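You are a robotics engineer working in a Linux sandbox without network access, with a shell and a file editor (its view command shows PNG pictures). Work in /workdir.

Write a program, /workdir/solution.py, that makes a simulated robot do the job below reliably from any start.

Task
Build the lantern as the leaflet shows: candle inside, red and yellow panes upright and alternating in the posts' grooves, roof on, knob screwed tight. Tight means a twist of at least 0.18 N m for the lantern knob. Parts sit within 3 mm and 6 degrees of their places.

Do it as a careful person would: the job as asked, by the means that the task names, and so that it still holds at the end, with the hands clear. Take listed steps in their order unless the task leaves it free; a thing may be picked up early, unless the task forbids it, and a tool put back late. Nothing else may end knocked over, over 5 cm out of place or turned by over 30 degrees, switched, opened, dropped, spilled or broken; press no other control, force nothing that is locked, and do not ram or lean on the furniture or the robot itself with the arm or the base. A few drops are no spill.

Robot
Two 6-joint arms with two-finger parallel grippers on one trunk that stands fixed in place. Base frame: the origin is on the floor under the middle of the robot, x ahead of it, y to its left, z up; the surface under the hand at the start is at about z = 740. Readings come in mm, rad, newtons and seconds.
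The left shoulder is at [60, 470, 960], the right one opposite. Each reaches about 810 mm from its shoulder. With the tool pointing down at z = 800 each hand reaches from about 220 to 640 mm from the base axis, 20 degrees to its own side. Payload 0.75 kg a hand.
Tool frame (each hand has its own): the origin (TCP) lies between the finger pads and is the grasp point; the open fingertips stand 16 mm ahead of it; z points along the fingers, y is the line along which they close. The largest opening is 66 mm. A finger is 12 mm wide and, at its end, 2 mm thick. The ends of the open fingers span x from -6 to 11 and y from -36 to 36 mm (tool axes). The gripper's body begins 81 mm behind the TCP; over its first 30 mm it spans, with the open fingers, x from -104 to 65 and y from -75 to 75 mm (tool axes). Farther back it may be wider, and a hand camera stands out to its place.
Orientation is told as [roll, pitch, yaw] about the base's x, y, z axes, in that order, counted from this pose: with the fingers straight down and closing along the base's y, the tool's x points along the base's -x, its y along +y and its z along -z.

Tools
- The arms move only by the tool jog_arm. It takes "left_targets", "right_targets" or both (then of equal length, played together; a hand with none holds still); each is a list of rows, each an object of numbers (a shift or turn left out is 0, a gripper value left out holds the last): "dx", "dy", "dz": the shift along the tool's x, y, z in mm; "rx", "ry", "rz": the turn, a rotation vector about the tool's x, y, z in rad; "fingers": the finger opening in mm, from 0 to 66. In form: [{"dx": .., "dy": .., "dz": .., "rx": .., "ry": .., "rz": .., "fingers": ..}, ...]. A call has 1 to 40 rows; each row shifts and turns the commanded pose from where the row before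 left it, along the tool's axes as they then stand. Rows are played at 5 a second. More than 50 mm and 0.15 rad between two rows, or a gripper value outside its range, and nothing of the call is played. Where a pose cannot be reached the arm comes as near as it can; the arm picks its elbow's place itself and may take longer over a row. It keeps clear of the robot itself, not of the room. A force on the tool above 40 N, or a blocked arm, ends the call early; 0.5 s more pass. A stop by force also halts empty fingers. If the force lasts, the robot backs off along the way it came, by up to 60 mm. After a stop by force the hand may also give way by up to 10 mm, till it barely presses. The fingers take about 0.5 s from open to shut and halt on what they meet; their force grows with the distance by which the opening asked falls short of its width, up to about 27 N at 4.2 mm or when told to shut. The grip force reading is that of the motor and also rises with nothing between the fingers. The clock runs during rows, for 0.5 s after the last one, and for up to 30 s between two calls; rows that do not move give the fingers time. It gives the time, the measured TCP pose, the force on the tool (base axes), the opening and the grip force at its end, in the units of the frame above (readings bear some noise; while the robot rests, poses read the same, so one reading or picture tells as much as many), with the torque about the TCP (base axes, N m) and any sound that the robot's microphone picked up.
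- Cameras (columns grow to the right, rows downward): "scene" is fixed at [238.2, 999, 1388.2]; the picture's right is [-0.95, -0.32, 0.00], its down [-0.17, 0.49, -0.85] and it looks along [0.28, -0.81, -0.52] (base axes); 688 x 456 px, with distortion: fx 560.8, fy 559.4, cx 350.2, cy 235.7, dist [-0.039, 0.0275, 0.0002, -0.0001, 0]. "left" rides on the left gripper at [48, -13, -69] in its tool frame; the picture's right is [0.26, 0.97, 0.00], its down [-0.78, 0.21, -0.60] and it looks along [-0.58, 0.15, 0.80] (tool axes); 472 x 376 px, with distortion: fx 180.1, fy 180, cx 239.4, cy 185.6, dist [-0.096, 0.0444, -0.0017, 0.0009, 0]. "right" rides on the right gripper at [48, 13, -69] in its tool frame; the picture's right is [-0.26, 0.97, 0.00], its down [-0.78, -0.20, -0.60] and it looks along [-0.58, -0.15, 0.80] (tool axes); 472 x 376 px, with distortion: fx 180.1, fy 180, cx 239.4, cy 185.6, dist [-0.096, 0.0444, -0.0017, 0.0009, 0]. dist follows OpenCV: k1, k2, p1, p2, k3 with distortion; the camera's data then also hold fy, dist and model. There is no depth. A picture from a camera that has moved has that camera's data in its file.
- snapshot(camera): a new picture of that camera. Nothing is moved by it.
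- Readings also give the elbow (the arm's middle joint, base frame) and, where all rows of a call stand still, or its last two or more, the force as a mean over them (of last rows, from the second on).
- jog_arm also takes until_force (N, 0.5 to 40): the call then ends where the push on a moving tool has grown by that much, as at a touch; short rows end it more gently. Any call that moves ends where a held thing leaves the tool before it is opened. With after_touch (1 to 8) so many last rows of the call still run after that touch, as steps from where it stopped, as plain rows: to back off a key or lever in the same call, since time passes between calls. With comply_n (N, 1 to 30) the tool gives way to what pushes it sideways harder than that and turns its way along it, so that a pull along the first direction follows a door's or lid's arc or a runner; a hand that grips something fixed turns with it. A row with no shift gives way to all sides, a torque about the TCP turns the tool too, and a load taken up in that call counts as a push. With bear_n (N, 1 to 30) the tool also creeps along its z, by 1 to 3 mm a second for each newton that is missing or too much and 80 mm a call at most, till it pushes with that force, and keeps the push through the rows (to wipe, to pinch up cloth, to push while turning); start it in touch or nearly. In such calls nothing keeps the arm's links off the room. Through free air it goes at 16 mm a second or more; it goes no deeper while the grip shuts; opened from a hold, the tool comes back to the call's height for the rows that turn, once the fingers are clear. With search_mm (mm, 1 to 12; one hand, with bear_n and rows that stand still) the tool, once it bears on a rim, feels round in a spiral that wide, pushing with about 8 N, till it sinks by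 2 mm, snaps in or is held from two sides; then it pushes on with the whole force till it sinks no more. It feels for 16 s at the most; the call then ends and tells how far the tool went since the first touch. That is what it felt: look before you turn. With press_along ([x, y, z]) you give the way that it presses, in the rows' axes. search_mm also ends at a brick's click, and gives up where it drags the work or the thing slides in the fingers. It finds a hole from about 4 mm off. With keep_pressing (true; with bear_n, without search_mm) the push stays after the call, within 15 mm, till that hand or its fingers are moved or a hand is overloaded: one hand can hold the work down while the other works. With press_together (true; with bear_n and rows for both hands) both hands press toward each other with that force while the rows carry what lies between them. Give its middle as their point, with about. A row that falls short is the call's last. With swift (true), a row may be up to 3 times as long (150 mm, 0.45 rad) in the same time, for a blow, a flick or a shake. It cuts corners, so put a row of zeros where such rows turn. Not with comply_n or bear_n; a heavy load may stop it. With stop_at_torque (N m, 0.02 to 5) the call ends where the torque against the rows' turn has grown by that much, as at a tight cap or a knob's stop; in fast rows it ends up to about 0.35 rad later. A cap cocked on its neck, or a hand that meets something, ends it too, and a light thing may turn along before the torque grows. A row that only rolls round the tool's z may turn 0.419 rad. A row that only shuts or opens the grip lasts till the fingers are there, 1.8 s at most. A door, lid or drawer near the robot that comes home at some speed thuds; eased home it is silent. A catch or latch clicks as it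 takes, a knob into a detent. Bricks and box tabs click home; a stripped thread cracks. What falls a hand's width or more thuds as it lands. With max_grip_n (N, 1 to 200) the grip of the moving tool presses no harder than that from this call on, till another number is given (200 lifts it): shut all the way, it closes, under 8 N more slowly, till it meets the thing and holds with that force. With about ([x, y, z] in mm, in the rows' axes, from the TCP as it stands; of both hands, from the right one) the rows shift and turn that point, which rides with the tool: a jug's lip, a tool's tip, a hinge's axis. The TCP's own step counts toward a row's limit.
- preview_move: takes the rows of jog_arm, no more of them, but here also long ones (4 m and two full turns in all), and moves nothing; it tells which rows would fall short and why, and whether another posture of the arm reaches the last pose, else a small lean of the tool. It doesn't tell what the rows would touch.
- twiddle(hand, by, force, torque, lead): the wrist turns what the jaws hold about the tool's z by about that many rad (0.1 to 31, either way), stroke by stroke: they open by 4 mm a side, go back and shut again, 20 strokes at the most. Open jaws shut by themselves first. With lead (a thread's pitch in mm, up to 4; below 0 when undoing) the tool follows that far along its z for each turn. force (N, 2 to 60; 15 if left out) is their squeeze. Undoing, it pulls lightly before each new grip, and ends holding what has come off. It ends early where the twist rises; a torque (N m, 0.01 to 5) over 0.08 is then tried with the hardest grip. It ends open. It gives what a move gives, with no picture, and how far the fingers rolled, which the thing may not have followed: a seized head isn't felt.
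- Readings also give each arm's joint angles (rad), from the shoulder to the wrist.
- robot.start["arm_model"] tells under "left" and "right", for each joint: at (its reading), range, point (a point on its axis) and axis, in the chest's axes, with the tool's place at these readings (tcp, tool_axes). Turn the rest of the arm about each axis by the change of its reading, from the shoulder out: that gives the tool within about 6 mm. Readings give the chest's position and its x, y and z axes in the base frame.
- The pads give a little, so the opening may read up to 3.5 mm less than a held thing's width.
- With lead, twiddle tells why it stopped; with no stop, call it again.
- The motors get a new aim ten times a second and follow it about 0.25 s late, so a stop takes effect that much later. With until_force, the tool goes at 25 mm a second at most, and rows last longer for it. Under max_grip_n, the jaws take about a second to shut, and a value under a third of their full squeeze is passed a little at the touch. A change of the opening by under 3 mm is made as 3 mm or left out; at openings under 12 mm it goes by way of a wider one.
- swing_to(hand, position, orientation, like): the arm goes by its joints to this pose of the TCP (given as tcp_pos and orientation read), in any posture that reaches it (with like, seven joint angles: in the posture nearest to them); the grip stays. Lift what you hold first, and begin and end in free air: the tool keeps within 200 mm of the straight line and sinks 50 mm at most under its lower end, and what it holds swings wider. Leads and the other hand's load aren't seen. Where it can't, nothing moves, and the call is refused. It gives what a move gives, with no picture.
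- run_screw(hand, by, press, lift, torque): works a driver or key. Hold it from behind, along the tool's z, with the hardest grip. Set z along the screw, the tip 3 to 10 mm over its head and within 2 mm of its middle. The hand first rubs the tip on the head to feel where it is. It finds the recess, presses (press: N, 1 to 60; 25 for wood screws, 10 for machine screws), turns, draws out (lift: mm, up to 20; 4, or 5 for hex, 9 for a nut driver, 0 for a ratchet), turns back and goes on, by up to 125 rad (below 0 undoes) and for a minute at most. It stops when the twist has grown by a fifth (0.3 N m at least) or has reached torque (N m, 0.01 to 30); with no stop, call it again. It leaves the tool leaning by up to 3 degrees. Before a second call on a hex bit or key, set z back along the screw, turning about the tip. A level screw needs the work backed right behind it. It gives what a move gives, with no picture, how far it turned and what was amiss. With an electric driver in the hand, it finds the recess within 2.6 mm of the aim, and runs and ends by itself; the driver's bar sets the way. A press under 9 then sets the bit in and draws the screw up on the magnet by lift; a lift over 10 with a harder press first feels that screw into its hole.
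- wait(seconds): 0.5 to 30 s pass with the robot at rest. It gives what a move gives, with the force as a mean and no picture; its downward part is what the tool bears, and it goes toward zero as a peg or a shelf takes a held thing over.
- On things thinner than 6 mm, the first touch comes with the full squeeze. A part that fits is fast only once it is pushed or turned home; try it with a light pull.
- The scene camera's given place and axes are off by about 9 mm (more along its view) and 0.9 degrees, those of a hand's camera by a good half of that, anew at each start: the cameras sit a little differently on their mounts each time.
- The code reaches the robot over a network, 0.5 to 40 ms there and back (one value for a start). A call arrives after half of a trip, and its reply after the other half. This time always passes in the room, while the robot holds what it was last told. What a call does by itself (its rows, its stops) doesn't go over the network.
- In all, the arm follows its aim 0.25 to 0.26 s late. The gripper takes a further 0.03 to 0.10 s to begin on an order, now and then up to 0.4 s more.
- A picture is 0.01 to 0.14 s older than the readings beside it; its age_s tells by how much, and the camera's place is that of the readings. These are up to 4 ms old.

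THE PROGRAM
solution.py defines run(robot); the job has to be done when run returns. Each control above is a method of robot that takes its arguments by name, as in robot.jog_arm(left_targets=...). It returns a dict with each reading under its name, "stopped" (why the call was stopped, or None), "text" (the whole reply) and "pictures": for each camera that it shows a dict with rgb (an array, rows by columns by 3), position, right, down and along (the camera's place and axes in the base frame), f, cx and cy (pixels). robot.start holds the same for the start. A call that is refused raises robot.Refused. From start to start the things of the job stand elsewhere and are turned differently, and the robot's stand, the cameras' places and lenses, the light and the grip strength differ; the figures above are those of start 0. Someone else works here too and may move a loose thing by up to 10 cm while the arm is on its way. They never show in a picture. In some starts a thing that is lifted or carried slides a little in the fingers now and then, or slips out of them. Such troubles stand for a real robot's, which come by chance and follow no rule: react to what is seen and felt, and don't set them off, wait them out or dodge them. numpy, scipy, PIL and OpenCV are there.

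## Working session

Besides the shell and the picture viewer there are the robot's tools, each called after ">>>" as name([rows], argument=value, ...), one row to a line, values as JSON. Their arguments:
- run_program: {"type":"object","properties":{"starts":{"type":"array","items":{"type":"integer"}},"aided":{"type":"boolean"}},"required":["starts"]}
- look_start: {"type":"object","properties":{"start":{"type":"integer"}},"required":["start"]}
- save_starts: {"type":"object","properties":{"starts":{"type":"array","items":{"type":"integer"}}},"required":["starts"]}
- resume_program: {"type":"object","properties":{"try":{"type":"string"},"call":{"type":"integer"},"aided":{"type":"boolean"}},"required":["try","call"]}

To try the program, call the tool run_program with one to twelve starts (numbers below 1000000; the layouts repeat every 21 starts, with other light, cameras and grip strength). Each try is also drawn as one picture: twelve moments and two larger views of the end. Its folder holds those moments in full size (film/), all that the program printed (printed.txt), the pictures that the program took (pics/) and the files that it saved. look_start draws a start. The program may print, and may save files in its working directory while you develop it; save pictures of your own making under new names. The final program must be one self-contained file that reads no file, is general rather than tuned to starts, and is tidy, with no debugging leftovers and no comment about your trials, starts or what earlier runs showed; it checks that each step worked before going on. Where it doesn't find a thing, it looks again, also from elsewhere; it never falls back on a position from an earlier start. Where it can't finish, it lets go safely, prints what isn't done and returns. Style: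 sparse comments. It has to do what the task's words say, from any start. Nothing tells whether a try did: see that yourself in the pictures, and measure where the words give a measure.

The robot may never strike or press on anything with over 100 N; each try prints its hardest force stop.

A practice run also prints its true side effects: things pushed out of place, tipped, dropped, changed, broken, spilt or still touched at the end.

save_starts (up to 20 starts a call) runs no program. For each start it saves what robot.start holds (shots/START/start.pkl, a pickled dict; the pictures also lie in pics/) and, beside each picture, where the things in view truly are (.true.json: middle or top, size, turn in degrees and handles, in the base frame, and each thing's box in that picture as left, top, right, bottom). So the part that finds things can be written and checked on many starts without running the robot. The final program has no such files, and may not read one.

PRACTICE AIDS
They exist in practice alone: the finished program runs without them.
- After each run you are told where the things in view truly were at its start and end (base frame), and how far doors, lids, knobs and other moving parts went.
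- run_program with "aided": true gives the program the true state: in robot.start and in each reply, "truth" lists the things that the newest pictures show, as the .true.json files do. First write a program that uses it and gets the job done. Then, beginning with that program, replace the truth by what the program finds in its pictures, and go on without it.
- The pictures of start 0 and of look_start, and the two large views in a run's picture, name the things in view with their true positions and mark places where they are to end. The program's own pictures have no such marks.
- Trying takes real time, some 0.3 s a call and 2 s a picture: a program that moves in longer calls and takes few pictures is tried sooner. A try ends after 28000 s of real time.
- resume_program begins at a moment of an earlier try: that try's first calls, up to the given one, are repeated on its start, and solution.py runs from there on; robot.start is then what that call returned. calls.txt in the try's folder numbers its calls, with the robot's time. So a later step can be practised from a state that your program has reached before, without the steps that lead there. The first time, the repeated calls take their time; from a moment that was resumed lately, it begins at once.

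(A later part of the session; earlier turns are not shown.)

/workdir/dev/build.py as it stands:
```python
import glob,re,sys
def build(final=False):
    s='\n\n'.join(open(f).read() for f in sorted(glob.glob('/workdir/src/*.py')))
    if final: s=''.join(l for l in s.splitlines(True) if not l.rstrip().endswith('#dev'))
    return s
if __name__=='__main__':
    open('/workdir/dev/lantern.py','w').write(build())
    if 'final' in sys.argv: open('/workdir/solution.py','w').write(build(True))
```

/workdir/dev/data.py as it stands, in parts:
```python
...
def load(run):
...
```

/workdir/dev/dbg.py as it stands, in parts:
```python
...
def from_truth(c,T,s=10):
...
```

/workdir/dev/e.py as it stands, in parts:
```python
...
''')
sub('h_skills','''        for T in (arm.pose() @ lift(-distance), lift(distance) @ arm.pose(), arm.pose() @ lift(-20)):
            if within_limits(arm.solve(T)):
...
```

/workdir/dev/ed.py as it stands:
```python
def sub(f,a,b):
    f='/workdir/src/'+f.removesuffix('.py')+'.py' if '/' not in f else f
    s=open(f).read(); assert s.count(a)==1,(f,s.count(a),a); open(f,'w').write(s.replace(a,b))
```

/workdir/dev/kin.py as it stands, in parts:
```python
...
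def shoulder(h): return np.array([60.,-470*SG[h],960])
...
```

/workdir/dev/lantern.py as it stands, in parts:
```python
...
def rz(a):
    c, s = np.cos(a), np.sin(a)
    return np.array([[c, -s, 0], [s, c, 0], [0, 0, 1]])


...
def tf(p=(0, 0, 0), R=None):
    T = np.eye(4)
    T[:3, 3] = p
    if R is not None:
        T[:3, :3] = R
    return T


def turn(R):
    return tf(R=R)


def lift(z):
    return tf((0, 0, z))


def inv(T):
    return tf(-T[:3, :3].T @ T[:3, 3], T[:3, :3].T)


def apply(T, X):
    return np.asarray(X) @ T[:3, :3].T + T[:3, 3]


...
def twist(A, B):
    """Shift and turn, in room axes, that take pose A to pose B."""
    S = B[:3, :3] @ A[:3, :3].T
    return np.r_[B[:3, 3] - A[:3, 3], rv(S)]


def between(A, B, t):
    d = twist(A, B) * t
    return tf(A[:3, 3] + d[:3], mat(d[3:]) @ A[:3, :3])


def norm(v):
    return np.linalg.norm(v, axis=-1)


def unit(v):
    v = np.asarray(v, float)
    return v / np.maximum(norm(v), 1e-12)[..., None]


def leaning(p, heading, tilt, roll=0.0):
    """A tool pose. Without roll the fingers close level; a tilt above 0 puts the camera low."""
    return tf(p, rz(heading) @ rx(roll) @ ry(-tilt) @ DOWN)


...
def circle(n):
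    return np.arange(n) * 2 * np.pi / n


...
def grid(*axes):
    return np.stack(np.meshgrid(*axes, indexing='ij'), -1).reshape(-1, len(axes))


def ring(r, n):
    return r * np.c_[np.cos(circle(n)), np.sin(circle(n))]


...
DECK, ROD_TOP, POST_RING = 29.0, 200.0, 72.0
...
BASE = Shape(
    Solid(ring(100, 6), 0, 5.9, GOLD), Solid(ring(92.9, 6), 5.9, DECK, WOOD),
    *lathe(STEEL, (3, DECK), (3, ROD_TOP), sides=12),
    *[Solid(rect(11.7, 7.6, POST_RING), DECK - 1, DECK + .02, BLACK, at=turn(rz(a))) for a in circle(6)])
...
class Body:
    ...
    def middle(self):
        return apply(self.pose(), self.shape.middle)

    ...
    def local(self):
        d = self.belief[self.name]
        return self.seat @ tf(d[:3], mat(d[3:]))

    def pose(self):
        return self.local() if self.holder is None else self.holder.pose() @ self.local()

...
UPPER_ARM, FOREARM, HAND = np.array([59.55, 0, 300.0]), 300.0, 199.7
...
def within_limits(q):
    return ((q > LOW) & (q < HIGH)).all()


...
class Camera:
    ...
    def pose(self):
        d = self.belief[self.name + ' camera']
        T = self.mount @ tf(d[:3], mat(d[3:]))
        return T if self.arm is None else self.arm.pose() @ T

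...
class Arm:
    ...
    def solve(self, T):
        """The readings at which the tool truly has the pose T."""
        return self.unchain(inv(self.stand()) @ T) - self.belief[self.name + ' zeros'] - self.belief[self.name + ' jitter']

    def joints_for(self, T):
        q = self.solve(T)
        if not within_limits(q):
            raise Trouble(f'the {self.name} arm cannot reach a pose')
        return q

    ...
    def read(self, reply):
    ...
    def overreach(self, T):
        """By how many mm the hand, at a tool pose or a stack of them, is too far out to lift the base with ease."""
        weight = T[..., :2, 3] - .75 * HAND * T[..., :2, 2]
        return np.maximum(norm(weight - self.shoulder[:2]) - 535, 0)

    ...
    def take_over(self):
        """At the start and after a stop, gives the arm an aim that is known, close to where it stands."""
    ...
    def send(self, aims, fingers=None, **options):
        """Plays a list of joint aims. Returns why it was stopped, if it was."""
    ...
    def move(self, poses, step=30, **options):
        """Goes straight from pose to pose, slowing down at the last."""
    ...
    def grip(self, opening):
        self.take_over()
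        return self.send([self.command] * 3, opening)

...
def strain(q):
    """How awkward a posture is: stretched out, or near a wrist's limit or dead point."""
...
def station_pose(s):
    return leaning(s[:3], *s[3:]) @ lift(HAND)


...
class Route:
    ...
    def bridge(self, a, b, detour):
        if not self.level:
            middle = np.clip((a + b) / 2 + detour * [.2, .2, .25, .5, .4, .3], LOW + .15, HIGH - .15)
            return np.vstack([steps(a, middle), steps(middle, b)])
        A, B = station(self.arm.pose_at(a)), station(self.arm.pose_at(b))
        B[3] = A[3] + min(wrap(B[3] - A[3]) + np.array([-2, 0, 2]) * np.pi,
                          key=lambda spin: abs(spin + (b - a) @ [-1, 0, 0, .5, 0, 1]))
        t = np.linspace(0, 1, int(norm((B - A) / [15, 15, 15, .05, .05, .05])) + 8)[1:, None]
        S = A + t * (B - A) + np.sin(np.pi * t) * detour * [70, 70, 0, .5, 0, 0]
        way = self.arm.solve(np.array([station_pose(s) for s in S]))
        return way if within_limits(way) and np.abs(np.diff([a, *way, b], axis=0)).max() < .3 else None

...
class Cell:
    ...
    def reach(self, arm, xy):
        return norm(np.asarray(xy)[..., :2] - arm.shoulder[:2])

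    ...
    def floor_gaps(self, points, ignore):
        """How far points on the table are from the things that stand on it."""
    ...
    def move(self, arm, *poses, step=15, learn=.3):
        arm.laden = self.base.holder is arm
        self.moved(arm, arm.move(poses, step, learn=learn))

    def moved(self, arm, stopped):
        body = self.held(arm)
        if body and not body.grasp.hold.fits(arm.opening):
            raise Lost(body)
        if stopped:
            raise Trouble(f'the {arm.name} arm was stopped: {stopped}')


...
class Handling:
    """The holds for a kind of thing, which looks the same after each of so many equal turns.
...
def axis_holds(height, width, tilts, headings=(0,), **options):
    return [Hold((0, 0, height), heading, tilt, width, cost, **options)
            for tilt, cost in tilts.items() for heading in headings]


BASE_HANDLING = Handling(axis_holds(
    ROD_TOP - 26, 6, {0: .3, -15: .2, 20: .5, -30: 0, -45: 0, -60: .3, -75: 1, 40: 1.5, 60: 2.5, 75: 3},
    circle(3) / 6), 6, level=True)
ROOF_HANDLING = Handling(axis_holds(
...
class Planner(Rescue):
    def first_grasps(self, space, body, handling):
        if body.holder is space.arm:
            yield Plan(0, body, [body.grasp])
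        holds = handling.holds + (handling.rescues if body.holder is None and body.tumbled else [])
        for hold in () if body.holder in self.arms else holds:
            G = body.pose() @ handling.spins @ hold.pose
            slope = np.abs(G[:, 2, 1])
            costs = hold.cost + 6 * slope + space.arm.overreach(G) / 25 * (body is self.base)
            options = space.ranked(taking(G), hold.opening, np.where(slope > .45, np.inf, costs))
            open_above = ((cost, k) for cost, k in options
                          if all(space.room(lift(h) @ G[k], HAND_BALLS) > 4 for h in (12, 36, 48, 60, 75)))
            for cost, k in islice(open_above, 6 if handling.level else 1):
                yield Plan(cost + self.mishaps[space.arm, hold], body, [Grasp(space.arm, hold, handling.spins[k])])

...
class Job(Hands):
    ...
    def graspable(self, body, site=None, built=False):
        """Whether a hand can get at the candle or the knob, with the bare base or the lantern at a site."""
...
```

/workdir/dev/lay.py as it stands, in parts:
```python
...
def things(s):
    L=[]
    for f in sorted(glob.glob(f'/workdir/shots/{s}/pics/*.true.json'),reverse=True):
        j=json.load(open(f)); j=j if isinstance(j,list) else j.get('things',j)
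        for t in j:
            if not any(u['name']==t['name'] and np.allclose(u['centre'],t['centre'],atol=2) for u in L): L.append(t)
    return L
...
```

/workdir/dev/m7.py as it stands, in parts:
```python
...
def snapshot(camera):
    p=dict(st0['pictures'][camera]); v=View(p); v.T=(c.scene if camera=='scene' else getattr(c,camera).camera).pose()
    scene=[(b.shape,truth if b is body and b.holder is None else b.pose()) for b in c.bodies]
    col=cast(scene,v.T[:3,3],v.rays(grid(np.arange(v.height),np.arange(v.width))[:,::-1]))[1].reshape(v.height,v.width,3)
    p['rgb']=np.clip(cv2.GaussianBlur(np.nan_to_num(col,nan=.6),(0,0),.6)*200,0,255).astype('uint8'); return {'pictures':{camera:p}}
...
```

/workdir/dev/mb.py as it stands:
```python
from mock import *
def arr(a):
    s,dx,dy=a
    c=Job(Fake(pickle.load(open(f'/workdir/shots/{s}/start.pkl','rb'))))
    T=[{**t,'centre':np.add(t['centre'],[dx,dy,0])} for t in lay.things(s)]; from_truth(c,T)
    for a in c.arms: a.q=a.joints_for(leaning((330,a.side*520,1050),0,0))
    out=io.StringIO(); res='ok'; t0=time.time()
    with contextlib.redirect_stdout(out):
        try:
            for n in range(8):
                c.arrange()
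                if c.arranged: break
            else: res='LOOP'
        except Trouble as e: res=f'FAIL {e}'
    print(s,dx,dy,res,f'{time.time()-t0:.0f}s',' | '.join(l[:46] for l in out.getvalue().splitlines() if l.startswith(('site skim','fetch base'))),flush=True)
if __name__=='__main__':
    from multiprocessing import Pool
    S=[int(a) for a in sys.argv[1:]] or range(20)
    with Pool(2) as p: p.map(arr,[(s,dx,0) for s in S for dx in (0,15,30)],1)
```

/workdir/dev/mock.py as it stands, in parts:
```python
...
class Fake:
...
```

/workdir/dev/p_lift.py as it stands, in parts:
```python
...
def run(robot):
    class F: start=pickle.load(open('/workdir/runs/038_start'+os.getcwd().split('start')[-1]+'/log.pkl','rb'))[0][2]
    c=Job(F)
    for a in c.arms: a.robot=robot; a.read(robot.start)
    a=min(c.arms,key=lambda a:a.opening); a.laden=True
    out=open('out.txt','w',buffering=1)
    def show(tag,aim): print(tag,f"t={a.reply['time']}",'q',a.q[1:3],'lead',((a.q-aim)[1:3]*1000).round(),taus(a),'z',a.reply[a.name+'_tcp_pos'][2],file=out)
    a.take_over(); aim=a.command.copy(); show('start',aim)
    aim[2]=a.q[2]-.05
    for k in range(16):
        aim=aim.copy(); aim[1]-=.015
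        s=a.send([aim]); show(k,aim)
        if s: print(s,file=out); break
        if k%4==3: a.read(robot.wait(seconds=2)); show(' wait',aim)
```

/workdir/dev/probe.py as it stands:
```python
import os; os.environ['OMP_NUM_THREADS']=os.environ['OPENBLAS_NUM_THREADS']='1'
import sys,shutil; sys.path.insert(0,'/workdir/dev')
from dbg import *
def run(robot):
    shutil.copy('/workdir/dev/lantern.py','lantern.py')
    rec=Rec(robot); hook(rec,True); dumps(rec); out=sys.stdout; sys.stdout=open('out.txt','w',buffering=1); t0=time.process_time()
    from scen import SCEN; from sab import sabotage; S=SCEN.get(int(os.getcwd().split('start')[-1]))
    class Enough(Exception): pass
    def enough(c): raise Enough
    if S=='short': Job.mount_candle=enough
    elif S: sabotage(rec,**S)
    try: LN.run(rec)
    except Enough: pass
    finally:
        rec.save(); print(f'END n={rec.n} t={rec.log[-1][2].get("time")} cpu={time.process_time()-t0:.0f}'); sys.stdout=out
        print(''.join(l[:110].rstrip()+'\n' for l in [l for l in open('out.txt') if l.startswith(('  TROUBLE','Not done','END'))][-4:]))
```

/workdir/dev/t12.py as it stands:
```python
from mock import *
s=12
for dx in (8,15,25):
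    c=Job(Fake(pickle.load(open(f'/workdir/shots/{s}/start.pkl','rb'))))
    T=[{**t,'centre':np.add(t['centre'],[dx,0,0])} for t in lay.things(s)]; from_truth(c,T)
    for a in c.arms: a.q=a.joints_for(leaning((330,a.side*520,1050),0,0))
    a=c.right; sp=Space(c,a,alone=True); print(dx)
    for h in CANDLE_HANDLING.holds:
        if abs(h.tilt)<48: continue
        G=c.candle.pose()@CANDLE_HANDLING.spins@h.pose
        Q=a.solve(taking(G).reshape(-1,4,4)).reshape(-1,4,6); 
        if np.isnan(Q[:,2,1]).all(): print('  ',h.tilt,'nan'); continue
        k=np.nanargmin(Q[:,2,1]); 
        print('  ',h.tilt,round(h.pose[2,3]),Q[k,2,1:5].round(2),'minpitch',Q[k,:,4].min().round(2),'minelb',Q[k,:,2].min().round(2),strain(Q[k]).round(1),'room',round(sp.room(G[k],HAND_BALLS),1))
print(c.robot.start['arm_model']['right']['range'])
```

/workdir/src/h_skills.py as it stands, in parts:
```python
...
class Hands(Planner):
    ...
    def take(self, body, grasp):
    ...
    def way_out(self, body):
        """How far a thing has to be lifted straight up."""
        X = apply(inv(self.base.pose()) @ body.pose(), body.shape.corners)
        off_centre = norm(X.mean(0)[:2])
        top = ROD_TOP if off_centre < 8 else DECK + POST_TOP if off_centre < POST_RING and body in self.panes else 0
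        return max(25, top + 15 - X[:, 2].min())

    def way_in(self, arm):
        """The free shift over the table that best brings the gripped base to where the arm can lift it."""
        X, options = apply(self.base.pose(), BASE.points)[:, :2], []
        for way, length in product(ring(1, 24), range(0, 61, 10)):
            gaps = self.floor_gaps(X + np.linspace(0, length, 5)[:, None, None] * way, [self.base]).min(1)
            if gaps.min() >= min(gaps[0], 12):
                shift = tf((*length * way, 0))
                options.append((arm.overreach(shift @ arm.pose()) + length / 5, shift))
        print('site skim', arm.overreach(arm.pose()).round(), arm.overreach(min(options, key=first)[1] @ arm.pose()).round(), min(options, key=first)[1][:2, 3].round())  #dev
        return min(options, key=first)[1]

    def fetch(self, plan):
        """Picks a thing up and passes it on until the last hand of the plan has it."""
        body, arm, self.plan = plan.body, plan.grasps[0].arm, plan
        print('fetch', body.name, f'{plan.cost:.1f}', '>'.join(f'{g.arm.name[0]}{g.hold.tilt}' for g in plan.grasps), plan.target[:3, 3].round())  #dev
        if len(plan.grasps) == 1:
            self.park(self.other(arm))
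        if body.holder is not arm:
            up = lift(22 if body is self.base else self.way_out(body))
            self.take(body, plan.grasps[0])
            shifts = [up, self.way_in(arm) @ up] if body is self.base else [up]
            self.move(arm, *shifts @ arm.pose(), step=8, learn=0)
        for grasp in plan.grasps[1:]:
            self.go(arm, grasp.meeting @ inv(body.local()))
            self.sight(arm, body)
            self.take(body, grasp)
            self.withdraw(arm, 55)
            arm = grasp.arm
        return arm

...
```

```bash
cd /workdir && python3 - <<'EOF'
s=open('dev/p_lift.py').read(); s=s[:s.index('    a.take_over(); aim=')]
s+='''    def truth():
        t=[t for t in robot.snapshot(camera='scene').get('truth',[]) if 'base' in t['name']]
        print('   true',[(x['centre'],x.get('tilt')) for x in t],file=out)
    a.laden=False; a.take_over(); show('start',a.command); G=a.pose(); way=unit([-53,-163,0])
    for d in (40,80,120,165):
        a.laden=False
        s=a.move([tf(way*d+4*UP)@G],8,learn=0); show(f'drag {d} L{a.overreach(a.pose())+535:.0f} D{c.reach(a,a.pose()[:3,3]):.0f}',a.q if s else a.command); truth()
        if s: print(s,file=out); a.take_over()
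        if d<80: continue
        aim=a.command.copy(); aim[2]=a.q[2]-.055; aim[1]=a.q[1]-.04; q1=a.q[1]
        for k in range(7):
            aim=aim.copy(); aim[1]-=.013
            s=a.send([aim]); show(k,aim)
            if s or a.q[1]<q1-.025: break
        a.move([tf(way*d-4*UP)@G],8,learn=0)
'''
open('dev/p_lift.py','w').write(s)
EOF
cp dev/p_lift.py solution.py; cd runs/039_start49 && python3 - <<'EOF'
import runpy,pickle
L=pickle.load(open('/workdir/runs/038_start49/log.pkl','rb'))
class R:
    start=L[54][2]; Refused=Exception
    def __getattr__(s,n): return lambda **k:L[54][2]
runpy.run_path('/workdir/solution.py')['run'](R()); print(open('out.txt').read()[:100])
EOF
```

```text
start t=163.9 q [0.937 0.891] lead [23. 14.] ([0.2, -1.0], 8) z 913.4
drag 40 L608 D732 t=163.9 q [0
```

>>> resume_program(try="038_start49", call=54, aided=true)

```text
start 49: the program ran to its end; ended at 191 s after 28 calls; force stops 1, the hardest at 40 N; side effects: lantern base is still touched; picture: runs/041_start49/film.png
truly, at the start (base frame, mm): lantern base middle [632.0, -113.0, 840.0], turned 81.0 degrees; battery candle middle [342.0, -133.0, 775.0], turned 167.0 degrees; lantern post middle [359.0, 394.0, 811.0], turned 176.0 degrees; lantern post middle [355.0, 339.0, 811.0], turned 176.0 degrees; lantern post middle [352.0, 284.0, 811.0], turned 176.0 degrees; lantern post middle [409.0, 390.0, 811.0], turned 176.0 degrees; lantern post middle [405.0, 335.0, 811.0], turned 176.0 degrees; lantern post middle [402.0, 280.0, 811.0], turned 176.0 degrees; yellow lantern pane middle [404.0, -50.0, 802.0], turned -92.0 degrees; red lantern pane middle [401.0, -143.0, 802.0], turned -92.0 degrees; yellow lantern pane middle [399.0, -236.0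, 802.0], turned -92.0 degrees; red lantern pane middle [468.0, -52.0, 802.0], turned -92.0 degrees; yellow lantern pane middle [465.0, -145.0, 802.0], turned -92.0 degrees; red lantern pane middle [463.0, -238.0, 802.0], turned -92.0 degrees; lantern roof middle [606.0, 158.0, 768.0], turned -103.0 degrees; lantern knob middle [595.0, -351.0, 754.0], turned 68.0 degrees
truly, at the end (base frame, mm): lantern base middle [605.0, -179.0, 840.0], turned 58.0 degrees; battery candle middle [342.0, -133.0, 775.0], turned 167.0 degrees; lantern post middle [359.0, 394.0, 811.0], turned 176.0 degrees; lantern post middle [355.0, 339.0, 811.0], turned 176.0 degrees; lantern post middle [352.0, 284.0, 811.0], turned 176.0 degrees; lantern post middle [409.0, 390.0, 811.0], turned 176.0 degrees; lantern post middle [405.0, 335.0, 811.0], turned 176.0 degrees; lantern post middle [402.0, 280.0, 811.0], turned 176.0 degrees; yellow lantern pane middle [404.0, -50.0, 802.0], turned -92.0 degrees; red lantern pane middle [401.0, -143.0, 802.0], turned -92.0 degrees; yellow lantern pane middle [399.0, -236.0, 802.0], turned -92.0 degrees; red lantern pane middle [468.0, -52.0, 802.0], turned -92.0 degrees; yellow lantern pane middle [465.0, -145.0, 802.0], turned -92.0 degrees; red lantern pane middle [463.0, -238.0, 802.0], turned -92.0 degrees; lantern roof middle [606.0, 158.0, 768.0], turned -103.0 degrees; lantern knob middle [595.0, -351.0, 754.0], turned 68.0 degrees
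```

```bash
cd /workdir && cat $(ls -d runs/* | tail -1)/out.txt
```

```text
start t=164.7 q [0.938 0.889] lead [23. 13.] ([0.3, 1.8], 11) z 913.1
drag 40 L577 D702 t=166.8 q [0.798 1.149] lead [42. -7.] ([3.1, -0.9], 16) z 916.5
   true [([651.0, -67.0, 843.0], 2)]
drag 80 L543 D671 t=168.8 q [0.671 1.37 ] lead [25.  1.] ([0.9, -2.1], 13) z 924.1
   true [([638.0, -87.0, 852.0], 9)]
0 t=169.6 q [0.67  1.356] lead [53. 41.] ([7.5, 5.1], 11) z 930.2
1 t=170.3 q [0.67  1.351] lead [66. 36.] ([7.8, 4.1], 13) z 933.3
2 t=171.0 q [0.667 1.351] lead [75. 36.] ([10.4, 5.2], 18) z 934.4
3 t=171.7 q [0.667 1.351] lead [89. 36.] ([11.9, 4.4], 24) z 935.6
4 t=172.4 q [0.667 1.351] lead [101.  36.] ([13.8, 6.0], 26) z 934.9
5 t=173.3 q [0.667 1.349] lead [114.  34.] ([16.1, 5.2], 36) z 935.8
6 t=174.3 q [0.671 1.356] lead [131.  41.] ([3.1, 2.2], 5) z 929.6
drag 120 L535 D639 t=178.7 q [0.59  1.546] lead [38. -1.] ([3.7, -0.0], 13) z 914.6
   true [([613.0, -125.0, 841.0], 1)]
0 t=179.4 q [0.59  1.518] lead [53. 27.] ([6.1, 4.2], 9) z 925.5
1 t=180.1 q [0.589 1.517] lead [65. 26.] ([8.0, 4.3], 13) z 927.0
2 t=180.8 q [0.576 1.513] lead [65. 22.] ([7.6, 4.4], 12) z 936.1
3 t=181.6 q [0.564 1.511] lead [66. 20.] ([7.0, 3.5], 12) z 944.4
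drag 165 L535 D607 t=186.0 q [0.49  1.716] lead [31. -2.] ([2.0, -1.3], 11) z 919.3
   true [([612.0, -176.0, 846.0], 4)]
0 t=186.7 q [0.49  1.696] lead [53. 35.] ([5.9, 3.8], 10) z 926.7
1 t=187.4 q [0.481 1.695] lead [57. 34.] ([7.3, 4.2], 12) z 932.2
2 t=188.2 q [0.47  1.693] lead [58. 31.] ([6.7, 3.8], 12) z 939.3
3 t=188.9 q [0.452 1.693] lead [54. 32.] ([7.4, 4.0], 13) z 950.4
```

```bash
cd /workdir/dev && python3 - <<'EOF'
from ed import sub
sub('d_arm','''        weight = T[..., :2, 3] - .75 * HAND * T[..., :2, 2]
        return np.maximum(norm(weight - self.shoulder[:2]) - 535, 0)''','''        weight = T[..., :2, 3] - .6 * HAND * T[..., :2, 2]
        return np.maximum(norm(weight - self.shoulder[:2]) + (915 - T[..., 2, 3]) / 8 - 540, 0)''')
s=open('/workdir/src/h_skills.py').read(); a=s.index('    def way_in(self, arm):'); b=s.index('    def fetch(self, plan):')
s=s[:a]+'''    def draw_in(self, arm):
        """Slides the gripped base over the table to where the arm has the strength to lift it."""
        X, G, options = apply(self.base.pose(), BASE.points)[:, :2], arm.pose(), []
        for way, length in product(ring(1, 24), range(10, 161, 10)):
            gaps = self.floor_gaps(X + np.linspace(0, length, 7)[:, None, None] * way, [self.base]).min(1)
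            T = tf((*length * way, 0)) @ G
            if gaps.min() >= min(gaps[0], 16) and T[0, 3] > self.span[0, 0] + 45 and strain(arm.solve(T)) < np.inf:
                options.append((arm.overreach(T) + length / 6, T))
        cost, T = min(options, key=first, default=(np.inf, G))
        print('site skim', arm.overreach(G).round(), arm.overreach(T).round(), twist(G, T)[:2].round(), self.base.grasp.hold.pose[2, 3].round())  #dev
        if cost < arm.overreach(G):
            self.moved(arm, arm.move([T], 8, learn=0))

'''+s[b:]
open('/workdir/src/h_skills.py','w').write(s)
sub('h_skills','''            up = lift(22 if body is self.base else self.way_out(body))
            self.take(body, plan.grasps[0])
            shifts = [up, self.way_in(arm) @ up] if body is self.base else [up]
            self.move(arm, *shifts @ arm.pose(), step=8, learn=0)
''','''            height = 25 if body is self.base else self.way_out(body)
            self.take(body, plan.grasps[0])
            if body is self.base:
                self.draw_in(arm)
            self.move(arm, lift(height) @ arm.pose(), step=8, learn=0)
''')
sub('g_plans','''            costs = hold.cost + 6 * slope + space.arm.overreach(G) / 25 * (body is self.base)
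''','''            costs = hold.cost + 6 * slope
            if body is self.base:
                # From far out it has to be slid, and tips less with a low grip.
                costs += space.arm.overreach(G) * (hold.pose[2, 3] / 400) ** 3
''')
sub('g_plans','''BASE_HANDLING = Handling(axis_holds(
    ROD_TOP - 26, 6, {0: .3, -15: .2, 20: .5, -30: 0, -45: 0, -60: .3, -75: 1, 40: 1.5, 60: 2.5, 75: 3},
    circle(3) / 6), 6, level=True)''','''BASE_HANDLING = Handling(
    axis_holds(ROD_TOP - 26, 6, {0: .3, -15: .2, 20: .5, -30: 0, -45: 0, -60: .3, -75: 1, 40: 1.5, 60: 2.5, 75: 3}, circle(3) / 6)
    + axis_holds(ROD_TOP - 76, 6, {-45: 0, -55: .3, -75: 1, 45: 1.5}, circle(3) / 6), 6, level=True)''')
sub('e_space','''        way = self.arm.solve(np.array([station_pose(s) for s in S]))
        return way if within_limits(way) and np.abs(np.diff([a, *way, b], axis=0)).max() < .3 else None''','''        poses = np.array([station_pose(s) for s in S])
        way, overreach = self.arm.solve(poses), self.arm.overreach(poses)
        smooth = within_limits(way) and np.abs(np.diff([a, *way, b], axis=0)).max() < .3
        return way if smooth and overreach.max() < overreach[[0, -1]].max() + 10 else None''')
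EOF
python3 build.py; sed -i 's/for dx in (0,15,30)/for dx in (0,15)/' mb.py; python3 mb.py | sort -n | cut -c1-200
```

```text
0 0 0 ok 6s fetch base 2.2 l-55 [430. 172. 740.] | site skim 25.0 0.0 [-21.  21.] 127.0
0 15 0 ok 4s fetch base 2.6 l-55 [415. 162. 740.] | site skim 44.0 0.0 [-25.  43.] 127.0
1 0 0 ok 4s fetch base 0.5 l-30 [455. 193. 740.] | site skim 0.0 0.0 [10.  0.] 181.0
1 15 0 ok 4s fetch base 0.6 l-30 [470. 203. 740.] | site skim 0.0 0.0 [10.  0.] 181.0
2 0 0 ok 3s fetch base 0.5 l-30 [355.  81. 740.] | site skim 0.0 0.0 [10.  0.] 181.0
2 15 0 ok 3s fetch base 0.5 l-30 [360.  81. 740.] | site skim 0.0 0.0 [10.  0.] 181.0
3 0 0 ok 3s fetch base 0.8 l-45 [436. 182. 740.] | site skim 0.0 0.0 [10.  3.] 179.0
3 15 0 ok 2s fetch base 1.2 l-45 [451. 182. 740.] | site skim 5.0 0.0 [ 0. 10.] 179.0
4 0 0 ok 3s fetch base 0.5 l-30 [421. 138. 740.] | site skim 0.0 0.0 [10.  0.] 181.0
4 15 0 FAIL a part is out of reach 11s 
5 0 0 ok 3s fetch base 0.4 l-30 [434. 513. 740.] | site skim 0.0 0.0 [10.  3.] 181.0
5 15 0 ok 3s fetch base 0.4 l-30 [449. 513. 740.] | site skim 0.0 0.0 [10.  0.] 181.0
6 0 0 ok 4s fetch base 2.4 l-55 [477. 608. 740.] | site skim 36.0 0.0 [-28.  28.] 127.0
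6 15 0 ok 4s fetch base 2.8 l-55 [482. 608. 740.] | site skim 50.0 1.0 [-43.  25.] 127.0
7 0 0 ok 3s fetch base 4.4 r-45 [386. 125. 740.] | site skim 48.0 0.0 [-30. -52.] 129.0
7 15 0 ok 5s fetch base 4.8 r-45 [391. 125. 740.] | site skim 60.0 0.0 [-23. -87.] 129.0
8 0 0 ok 4s fetch base 2.8 l-55 [419. 489. 740.] | site skim 47.0 0.0 [-18.  68.] 127.0
8 15 0 ok 2s fetch base 3.1 l-55 [434. 489. 740.] | site skim 60.0 0.0 [-26.  97.] 127.0
9 0 0 ok 4s fetch base 4.5 l-55 [536. 418. 740.] | site skim 88.0 28.0 [-42.  42.] 127.0
9 15 0 ok 2s fetch base 5.3 l-55 [541. 418. 740.] | site skim 98.0 38.0 [-42.  42.] 127.0
10 0 0 ok 7s fetch base 0.4 l-30 [471. 284. 740.] | site skim 0.0 0.0 [ 3. 10.] 181.0
10 15 0 ok 4s fetch base 0.5 l-30 [496. 274. 740.] | site skim 0.0 0.0 [10.  0.] 181.0
11 0 0 ok 2s fetch base 0.5 l-30 [437. 131. 740.] | site skim 0.0 0.0 [7. 7.] 181.0
11 15 0 ok 3s fetch base 0.6 l-30 [442. 131. 740.] | site skim 0.0 0.0 [7. 7.] 181.0
12 0 0 ok 3s fetch base 3.1 l-55 [460. 189. 740.] | site skim 48.0 0.0 [-35.  35.] 127.0
12 15 0 ok 6s fetch base 3.5 l-55 [475. 189. 740.] | site skim 60.0 0.0 [-52.  30.] 127.0
13 0 0 ok 3s fetch base 2.0 l-45 [402.  56. 740.] | site skim 10.0 0.0 [-7.  7.] 179.0
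13 15 0 ok 3s fetch base 2.5 l-55 [407.  56. 740.] | site skim 36.0 0.0 [-28.  28.] 127.0
14 0 0 ok 3s fetch base 1.0 l-45 [422. 626. 740.] | site skim 0.0 0.0 [10.  3.] 179.0
14 15 0 ok 5s fetch base 1.3 l-45 [437. 626. 740.] | site skim 2.0 0.0 [ 0. 10.] 179.0
15 0 0 ok 3s fetch base 0.3 l-30 [462. 259. 740.] | site skim 0.0 0.0 [10.  0.] 181.0
15 15 0 ok 4s fetch base 0.4 l-30 [457. 249. 740.] | site skim 0.0 0.0 [10.  0.] 181.0
16 0 0 ok 3s fetch base 1.2 l-45 [461. 212. 740.] | site skim 3.0 0.0 [ 0. 10.] 179.0
16 15 0 ok 2s fetch base 2.1 l-55 [466. 222. 740.] | site skim 27.0 0.0 [-15.  26.] 127.0
17 0 0 ok 3s fetch base 0.4 l-30 [429. 209. 740.] | site skim 0.0 0.0 [10.  0.] 181.0
17 15 0 ok 2s fetch base 0.4 l-30 [444. 209. 740.] | site skim 0.0 0.0 [10.  0.] 181.0
18 0 0 ok 1s 
18 15 0 ok 3s fetch base 0.3 l-30 [396. 171. 740.] | site skim 0.0 0.0 [10.  0.] 181.0
19 0 0 ok 1s 
19 15 0 ok 2s fetch base 0.3 l-30 [426. 164. 740.] | site skim 0.0 0.0 [10.  0.] 181.0
```

```bash
cd /workdir/dev && python3 - <<'EOF'
s=open('/workdir/src/h_skills.py').read(); a=s.index('    def draw_in(self, arm):'); b=s.index('    def fetch(self, plan):')
s=s[:a]+'''    def draw_in(self, arm):
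        """Slides the gripped base over the table to where the arm has the strength to lift it."""
        here, grip = self.base.pose(), inv(self.base.local())
        slides = grid(*[np.arange(-150, 151, 10)] * 2, (-.5, -.25, 0, .25, .5))
        ends = np.array([tf((x, y, 0)) @ here @ turn(rz(spin)) for x, y, spin in slides])
        costs = arm.overreach(ends @ grip) + norm(slides * [1, 1, 60]) / 8 + 2 * strain(arm.solve(ends @ grip))
        for k in np.argsort(costs):
            if not slides[k].any():
                print('site skim none', arm.overreach(arm.pose()).round())  #dev
                return
            way = np.array([between(here, ends[k], share) for share in np.linspace(0, 1, 7)])
            gaps = self.floor_gaps(np.array([apply(T, BASE.points)[:, :2] for T in way]), [self.base]).min(1)
            on_table = ends[k, 0, 3] > self.span[0, 0] + 45
            if on_table and gaps.min() >= min(gaps[0], 14) and strain(arm.solve(way @ grip)).max() < np.inf:
                print('site skim', arm.overreach(arm.pose()).round(), arm.overreach(ends[k] @ grip).round(), slides[k], grip[2, 3].round())  #dev
                return self.moved(arm, arm.move([ends[k] @ grip], 8, learn=0))

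'''+s[b:]
open('/workdir/src/h_skills.py','w').write(s)
EOF
sed -i 's/l\[:46\]/l[:60]/' mb.py; python3 build.py; python3 mb.py 0 6 7 8 9 12| sort -n | cut -c1-200; sed -i 's/^s=12/s=4/' t12.py; cat > t4.py <<'EOF'
from mock import *
def f(s):
  o=[]
  for dx in (0,5,10,15,20):
    c=Job(Fake(pickle.load(open(f'/workdir/shots/{s}/start.pkl','rb'))))
    T=[{**t,'centre':np.add(t['centre'],[dx,0,0])} for t in lay.things(s)]; from_truth(c,T)
    for a in c.arms: a.q=a.joints_for(leaning((330,a.side*520,1050),0,0))
    o.append(''.join(b.name[0] if not c.graspable(b) else '-' for b in (c.candle,c.knob,c.roof)))
  print(s,o,[round(min(c.reach(a,b.middle()) for a in c.arms)) for b in (c.candle,c.knob,c.roof)])
for s in range(20): f(s)
EOF
python3 t4.py
```

```text
0 0 0 ok 2s fetch base 2.2 l-55 [430. 172. 740.] | site skim 25.0 0.0 [-20.  20.   0.] 127.0
0 15 0 ok 2s fetch base 2.6 l-55 [415. 162. 740.] | site skim 44.0 0.0 [-20.    20.    -0.25] 127.0
6 0 0 ok 3s fetch base 2.4 l-55 [477. 608. 740.] | site skim 36.0 0.0 [-20.    10.     0.25] 127.0
6 15 0 ok 2s fetch base 2.8 l-55 [482. 608. 740.] | site skim 50.0 0.0 [-30.    20.     0.25] 127.0
7 0 0 ok 3s fetch base 4.4 r-45 [386. 125. 740.] | site skim 48.0 1.0 [-20.   -70.    -0.25] 129.0
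7 15 0 ok 2s fetch base 4.8 r-45 [391. 125. 740.] | site skim 60.0 0.0 [ -30.  -110.    -0.5] 129.0
8 0 0 ok 2s fetch base 2.8 l-55 [419. 489. 740.] | site skim 47.0 0.0 [-20.  70.   0.] 127.0
8 15 0 ok 2s fetch base 3.1 l-55 [434. 489. 740.] | site skim 60.0 0.0 [-30.    50.     0.25] 127.0
9 0 0 ok 1s fetch base 4.5 l-55 [536. 418. 740.] | site skim 88.0 0.0 [-60.    50.    -0.25] 127.0
9 15 0 ok 2s fetch base 5.3 l-55 [541. 418. 740.] | site skim 98.0 7.0 [-60.    50.    -0.25] 127.0
12 0 0 ok 2s fetch base 3.1 l-55 [460. 189. 740.] | site skim 48.0 0.0 [-40.  30.   0.] 127.0
12 15 0 ok 2s fetch base 3.5 l-55 [475. 189. 740.] | site skim 60.0 0.0 [-60.  20.   0.] 127.0
0 ['---', '---', '---', '---', '---'] [712, 629, 632]
1 ['---', '---', '---', '---', '---'] [428, 706, 551]
2 ['---', '---', '---', '---', '---'] [708, 663, 579]
3 ['---', '---', '---', '---', '---'] [752, 511, 563]
4 ['c--', 'c--', 'c--', 'c--', 'c--'] [758, 417, 578]
5 ['---', '---', '---', '---', '---'] [749, 543, 606]
6 ['---', '---', '---', '---', '---'] [547, 598, 675]
7 ['---', '---', '---', '---', '---'] [453, 568, 646]
8 ['---', '---', '---', '---', '---'] [556, 592, 586]
9 ['-k-', '-k-', '-k-', '-k-', '-k-'] [728, 643, 707]
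10 ['---', '---', '---', '---', '---'] [690, 612, 531]
11 ['---', '---', '---', '---', '---'] [482, 711, 575]
12 ['---', '---', '-k-', '-k-', 'ck-'] [760, 681, 637]
13 ['---', '---', '---', '---', '---'] [701, 611, 594]
14 ['---', '---', '---', '---', '---'] [437, 667, 610]
15 ['---', '---', '---', '---', '---'] [749, 413, 540]
16 ['---', '---', '---', '---', '---'] [529, 501, 619]
17 ['---', '---', '---', '---', '---'] [499, 637, 582]
18 ['---', '---', '---', '---', '---'] [724, 641, 549]
19 ['---', '---', '---', '---', '---'] [648, 593, 593]
```

```bash
cd /workdir/dev && timeout 570 python3 mock.py | sed 's/site [^a-z]*cost[^]]*\]//g; s/site skim none 0.0//' | sort -n | cut -c1-230; cp probe.py ../solution.py
```

```text
0 ok cpu33 move664s |  base:2.2/l-55 site skim 25.0 0.0 [-20.  20.   0.] 127.0  candle:7.9/r-48>l60 pane:7.1/r78>l-12 knob:6.9/r110>l0
1 ok cpu51 move668s |  base:0.5/l-30   candle:1.1/l-48 knob:7.2/r-128>l0
2 ok cpu44 move679s |  base:0.5/l-30   candle:1.7/r-48 knob:9.1/r110>l0
3 ok cpu34 move664s |  base:0.8/l-45   candle:6.9/r66 pane:7.2/r-60>l22 knob:7.9/r110>l0
4 ok cpu59 move760s |  base:0.5/l-30   candle:7.5/l60 knob:7.0/r-110>l0
5 ok cpu68 move791s |  base:0.4/l-30   candle:2.7/l-54 knob:6.7/r-128>l0
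6 ok cpu37 move811s |  base:2.4/l-55 site skim 36.0 0.0 [-20.    10.     0.25] 127.0  candle:1.1/l-54 knob:8.8/r-110>l0
7 ok cpu32 move664s |  base:4.4/r-45 site skim 48.0 1.0 [-20.   -70.    -0.25] 129.0  candle:1.4/r-48 pane:7.3/r-60>l22 knob:6.7/r-128>l0
8 ok cpu43 move747s |  base:2.8/l-55 site skim 47.0 0.0 [-20.  70.   0.] 127.0  candle:1.1/l-54 pane:9.5/r-45>l35 pane:9.5/r-45>l35 pane:9.9/r-45>l35 pane:7.1/r70>l-12 knob:9.8/r110>l0
9 ok cpu86 move807s |  base:4.5/l-55 site skim 88.0 0.0 [-60.    50.    -0.25] 127.0  candle:8.0/r-48>l60 roof:2.4/l30 knob:8.9/r-110>l0
10 ok cpu86 move715s |  base:0.4/l-30   candle:7.4/r-42>l60 pane:7.1/r-60>l22 knob:15.3/l-60>r180>l0
11 ok cpu53 move714s |  base:0.5/l-30   candle:1.5/l-48 pane:7.1/r-60>l22 pane:7.3/r-60>l22 pane:7.6/r-60>l22 pane:7.6/r-60>l22 knob:8.2/r130>l0
12 ok cpu118 move795s |  base:3.1/l-55 site skim 48.0 0.0 [-40.  30.   0.] 127.0  candle:10.9/r54>l60 knob:8.8/r-60@646.-319. knob:7.9/r-128>l0
13 ok cpu45 move658s |  base:2.0/l-45 site skim 10.0 0.0 [-10.  10.   0.] 179.0  candle:1.7/r-48 post:3.7/l-15 knob:10.2/r110>l0
14 ok cpu48 move681s |  base:1.0/l-45   candle:0.9/l-54 pane:7.0/r78>l-12 knob:7.3/r110>l0
15 ok cpu51 move611s |  base:0.3/l-30   candle:3.1/l-48 pane:7.1/r-60>l22 knob:6.5/r-128>l0
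16 ok cpu91 move738s |  base:1.2/l-45 site skim 3.0 0.0 [ 0. 10.  0.] 179.0  candle:1.1/l-54 pane:7.3/r-60>l22 pane:7.5/r-60>l22 pane:7.3/r78>l-12 knob:9.0/r-110>l0
17 ok cpu55 move665s |  base:0.4/l-30   candle:7.0/r-48>l60 pane:7.2/r-60>l22 knob:6.8/r-128>l0
19 ok cpu40 move607s |  candle:7.6/r66 pane:7.0/r-60>l22 knob:8.2/r-110>l0
```

>>> run_program(starts=[49,50,72,54,51])

```text
start 49: the program ran to its end; ended at 183 s after 62 calls; force stops 0; side effects: none; picture: runs/042_start49/film.png
truly, at the start (base frame, mm): lantern base middle [632.0, -113.0, 840.0], turned 81.0 degrees; battery candle middle [342.0, -133.0, 775.0], turned 167.0 degrees; lantern post middle [359.0, 394.0, 811.0], turned 176.0 degrees; lantern post middle [355.0, 339.0, 811.0], turned 176.0 degrees; lantern post middle [352.0, 284.0, 811.0], turned 176.0 degrees; lantern post middle [409.0, 390.0, 811.0], turned 176.0 degrees; lantern post middle [405.0, 335.0, 811.0], turned 176.0 degrees; lantern post middle [402.0, 280.0, 811.0], turned 176.0 degrees; yellow lantern pane middle [404.0, -50.0, 802.0], turned -92.0 degrees; red lantern pane middle [401.0, -143.0, 802.0], turned -92.0 degrees; yellow lantern pane middle [399.0, -236.0, 802.0], turned -92.0 degrees; red lantern pane middle [468.0, -52.0, 802.0], turned -92.0 degrees; yellow lantern pane middle [465.0, -145.0, 802.0], turned -92.0 degrees; red lantern pane middle [463.0, -238.0, 802.0], turned -92.0 degrees; lantern roof middle [606.0, 158.0, 768.0], turned -103.0 degrees; lantern knob middle [595.0, -351.0, 754.0], turned 68.0 degrees
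truly, at the end (base frame, mm): lantern base middle [374.0, 127.0, 840.0], turned 103.0 degrees; battery candle middle [342.0, -133.0, 775.0], turned 167.0 degrees; lantern post middle [359.0, 394.0, 811.0], turned 176.0 degrees; lantern post middle [355.0, 339.0, 811.0], turned 176.0 degrees; lantern post middle [352.0, 284.0, 811.0], turned 176.0 degrees; lantern post middle [409.0, 390.0, 811.0], turned 176.0 degrees; lantern post middle [405.0, 335.0, 811.0], turned 176.0 degrees; lantern post middle [402.0, 280.0, 811.0], turned 176.0 degrees; yellow lantern pane middle [404.0, -50.0, 802.0], turned -92.0 degrees; red lantern pane middle [401.0, -143.0, 802.0], turned -92.0 degrees; yellow lantern pane middle [399.0, -236.0, 802.0], turned -92.0 degrees; red lantern pane middle [468.0, -52.0, 802.0], turned -92.0 degrees; yellow lantern pane middle [465.0, -145.0, 802.0], turned -92.0 degrees; red lantern pane middle [463.0, -238.0, 802.0], turned -92.0 degrees; lantern roof middle [606.0, 158.0, 768.0], turned -103.0 degrees; lantern knob middle [595.0, -351.0, 754.0], turned 68.0 degrees
  TROUBLE 52 the base is not where it was @watch
END n=62 t=None cpu=50

start 50: the program ran to its end; ended at 158 s after 53 calls; force stops 0; side effects: none; picture: runs/042_start50/film.png
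truly, at the start (base frame, mm): lantern base middle [614.0, 88.0, 840.0], turned 76.0 degrees; battery candle middle [466.0, 112.0, 775.0], turned 41.0 degrees; lantern post middle [392.0, 338.0, 811.0], turned -180.0 degrees; lantern post middle [392.0, 283.0, 811.0], turned -180.0 degrees; lantern post middle [392.0, 228.0, 811.0], turned -180.0 degrees; lantern post middle [442.0, 338.0, 811.0], turned -180.0 degrees; lantern post middle [442.0, 283.0, 811.0], turned -180.0 degrees; lantern post middle [442.0, 228.0, 811.0], turned -180.0 degrees; yellow lantern pane middle [469.0, -148.0, 802.0], turned -73.0 degrees; red lantern pane middle [497.0, -237.0, 802.0], turned -73.0 degrees; yellow lantern pane middle [525.0, -325.0, 802.0], turned -73.0 degrees; red lantern pane middle [530.0, -129.0, 802.0], turned -73.0 degrees; yellow lantern pane middle [558.0, -217.0, 802.0], turned -73.0 degrees; red lantern pane middle [586.0, -306.0, 802.0], turned -73.0 degrees; lantern roof middle [622.0, 402.0, 768.0], turned 5.0 degrees; lantern knob middle [417.0, -14.0, 754.0], turned -67.0 degrees
truly, at the end (base frame, mm): lantern base middle [415.0, 488.0, 840.0], turned 58.0 degrees; battery candle middle [466.0, 112.0, 775.0], turned 41.0 degrees; lantern post middle [392.0, 338.0, 811.0], turned -180.0 degrees; lantern post middle [392.0, 283.0, 811.0], turned -180.0 degrees; lantern post middle [392.0, 228.0, 811.0], turned -180.0 degrees; lantern post middle [442.0, 338.0, 811.0], turned -180.0 degrees; lantern post middle [442.0, 283.0, 811.0], turned -180.0 degrees; lantern post middle [442.0, 228.0, 811.0], turned -180.0 degrees; yellow lantern pane middle [469.0, -148.0, 802.0], turned -73.0 degrees; red lantern pane middle [497.0, -237.0, 802.0],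 turned -73.0 degrees; yellow lantern pane middle [525.0, -325.0, 802.0], turned -73.0 degrees; red lantern pane middle [530.0, -129.0, 802.0], turned -73.0 degrees; yellow lantern pane middle [558.0, -217.0, 802.0], turned -73.0 degrees; red lantern pane middle [586.0, -306.0, 802.0], turned -73.0 degrees; lantern roof middle [622.0, 402.0, 768.0], turned 5.0 degrees; lantern knob middle [417.0, -14.0, 754.0], turned -67.0 degrees
END n=53 t=None cpu=47

start 72: the program ran to its end; ended at 159 s after 54 calls; force stops 0; side effects: none; picture: runs/042_start72/film.png
truly, at the start (base frame, mm): lantern base middle [578.0, -15.0, 840.0], turned -110.0 degrees; battery candle middle [721.0, -214.0, 775.0], turned -169.0 degrees; lantern post middle [500.0, 284.0, 811.0], turned 180.0 degrees; lantern post middle [500.0, 229.0, 811.0], turned 180.0 degrees; lantern post middle [500.0, 174.0, 811.0], turned 180.0 degrees; lantern post middle [550.0, 283.0, 811.0], turned 180.0 degrees; lantern post middle [550.0, 228.0, 811.0], turned 180.0 degrees; lantern post middle [550.0, 173.0, 811.0], turned 180.0 degrees; yellow lantern pane middle [500.0, -228.0, 802.0], turned -94.0 degrees; red lantern pane middle [493.0, -321.0, 802.0], turned -94.0 degrees; yellow lantern pane middle [486.0, -414.0, 802.0], turned -94.0 degrees; red lantern pane middle [564.0, -233.0, 802.0], turned -94.0 degrees; yellow lantern pane middle [557.0, -325.0, 802.0], turned -94.0 degrees; red lantern pane middle [550.0, -418.0, 802.0], turned -94.0 degrees; lantern roof middle [714.0, 258.0, 768.0], turned -83.0 degrees; lantern knob middle [646.0, -256.0, 754.0], turned -55.0 degrees
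truly, at the end (base frame, mm): lantern base middle [541.0, 417.0, 840.0], turned -60.0 degrees; battery candle middle [721.0, -214.0, 775.0], turned -169.0 degrees; lantern post middle [500.0, 284.0, 811.0], turned 180.0 degrees; lantern post middle [500.0, 229.0, 811.0], turned 180.0 degrees; lantern post middle [500.0, 174.0, 811.0], turned 180.0 degrees; lantern post middle [550.0, 283.0, 811.0], turned 180.0 degrees; lantern post middle [550.0, 228.0, 811.0], turned 180.0 degrees; lantern post middle [550.0, 173.0, 811.0], turned 180.0 degrees; yellow lantern pane middle [500.0, -228.0, 802.0], turned -94.0 degrees; red lantern pane middle [493.0, -321.0, 802.0], turned -94.0 degrees; yellow lantern pane middle [486.0, -414.0, 802.0], turned -94.0 degrees; red lantern pane middle [564.0, -233.0, 802.0], turned -94.0 degrees; yellow lantern pane middle [557.0, -325.0, 802.0], turned -94.0 degrees; red lantern pane middle [550.0, -418.0, 802.0], turned -94.0 degrees; lantern roof middle [714.0, 258.0, 768.0], turned -83.0 degrees; lantern knob middle [646.0, -256.0, 754.0], turned -55.0 degrees
END n=54 t=None cpu=43

start 54: the program ran to its end; ended at 155 s after 53 calls; force stops 0; side effects: none; picture: runs/042_start54/film.png
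truly, at the start (base frame, mm): lantern base middle [635.0, 112.0, 840.0], turned -86.0 degrees; battery candle middle [690.0, -76.0, 775.0], turned 12.0 degrees; lantern post middle [411.0, 453.0, 811.0], turned -163.0 degrees; lantern post middle [427.0, 400.0, 811.0], turned -163.0 degrees; lantern post middle [443.0, 347.0, 811.0], turned -163.0 degrees; lantern post middle [459.0, 467.0, 811.0], turned -163.0 degrees; lantern post middle [475.0, 414.0, 811.0], turned -163.0 degrees; lantern post middle [491.0, 361.0, 811.0], turned -163.0 degrees; yellow lantern pane middle [426.0, -91.0, 802.0], turned -85.0 degrees; red lantern pane middle [433.0, -184.0, 802.0], turned -85.0 degrees; yellow lantern pane middle [441.0, -277.0, 802.0], turned -85.0 degrees; red lantern pane middle [490.0, -86.0, 802.0], turned -85.0 degrees; yellow lantern pane middle [497.0, -179.0, 802.0], turned -85.0 degrees; red lantern pane middle [504.0, -272.0, 802.0], turned -85.0 degrees; lantern roof middle [677.0, 486.0, 768.0], turned -17.0 degrees; lantern knob middle [600.0, -83.0, 754.0], turned -108.0 degrees
truly, at the end (base frame, mm): lantern base middle [462.0, 188.0, 840.0], turned -41.0 degrees; battery candle middle [690.0, -76.0, 775.0], turned 12.0 degrees; lantern post middle [411.0, 453.0, 811.0], turned -163.0 degrees; lantern post middle [427.0, 400.0, 811.0], turned -163.0 degrees; lantern post middle [443.0, 347.0, 811.0], turned -163.0 degrees; lantern post middle [459.0, 467.0, 811.0], turned -163.0 degrees; lantern post middle [475.0, 414.0, 811.0], turned -163.0 degrees; lantern post middle [491.0, 361.0, 811.0], turned -163.0 degrees; yellow lantern pane middle [426.0, -91.0, 802.0], turned -85.0 degrees; red lantern pane middle [433.0, -184.0, 802.0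], turned -85.0 degrees; yellow lantern pane middle [441.0, -277.0, 802.0], turned -85.0 degrees; red lantern pane middle [490.0, -86.0, 802.0], turned -85.0 degrees; yellow lantern pane middle [497.0, -179.0, 802.0], turned -85.0 degrees; red lantern pane middle [504.0, -272.0, 802.0], turned -85.0 degrees; lantern roof middle [677.0, 486.0, 768.0], turned -17.0 degrees; lantern knob middle [600.0, -83.0, 754.0], turned -108.0 degrees
END n=53 t=None cpu=43

start 51: the program ran to its end; ended at 157 s after 54 calls; force stops 0; side effects: none; picture: runs/042_start51/film.png
truly, at the start (base frame, mm): lantern base middle [578.0, -15.0, 840.0], turned -110.0 degrees; battery candle middle [721.0, -214.0, 775.0], turned -169.0 degrees; lantern post middle [500.0, 284.0, 811.0], turned 180.0 degrees; lantern post middle [500.0, 229.0, 811.0], turned 180.0 degrees; lantern post middle [500.0, 174.0, 811.0], turned 180.0 degrees; lantern post middle [550.0, 283.0, 811.0], turned 180.0 degrees; lantern post middle [550.0, 228.0, 811.0], turned 180.0 degrees; lantern post middle [550.0, 173.0, 811.0], turned 180.0 degrees; yellow lantern pane middle [500.0, -228.0, 802.0], turned -94.0 degrees; red lantern pane middle [493.0, -321.0, 802.0], turned -94.0 degrees; yellow lantern pane middle [486.0, -414.0, 802.0], turned -94.0 degrees; red lantern pane middle [564.0, -233.0, 802.0], turned -94.0 degrees; yellow lantern pane middle [557.0, -325.0, 802.0], turned -94.0 degrees; red lantern pane middle [550.0, -418.0, 802.0], turned -94.0 degrees; lantern roof middle [714.0, 258.0, 768.0], turned -83.0 degrees; lantern knob middle [646.0, -256.0, 754.0], turned -55.0 degrees
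truly, at the end (base frame, mm): lantern base middle [537.0, 418.0, 840.0], turned -63.0 degrees; battery candle middle [721.0, -214.0, 775.0], turned -169.0 degrees; lantern post middle [500.0, 284.0, 811.0], turned 180.0 degrees; lantern post middle [500.0, 229.0, 811.0], turned 180.0 degrees; lantern post middle [500.0, 174.0, 811.0], turned 180.0 degrees; lantern post middle [550.0, 283.0, 811.0], turned 180.0 degrees; lantern post middle [550.0, 228.0, 811.0], turned 180.0 degrees; lantern post middle [550.0, 173.0, 811.0], turned 180.0 degrees; yellow lantern pane middle [500.0, -228.0, 802.0], turned -94.0 degrees; red lantern pane middle [493.0, -321.0, 802.0], turned -94.0 degrees; yellow lantern pane middle [486.0, -414.0, 802.0], turned -94.0 degrees; red lantern pane middle [564.0, -233.0, 802.0], turned -94.0 degrees; yellow lantern pane middle [557.0, -325.0, 802.0], turned -94.0 degrees; red lantern pane middle [550.0, -418.0, 802.0], turned -94.0 degrees; lantern roof middle [714.0, 258.0, 768.0], turned -83.0 degrees; post holder middle [525.0, 228.0, 752.0], turned -90.0 degrees
END n=54 t=None cpu=44
```

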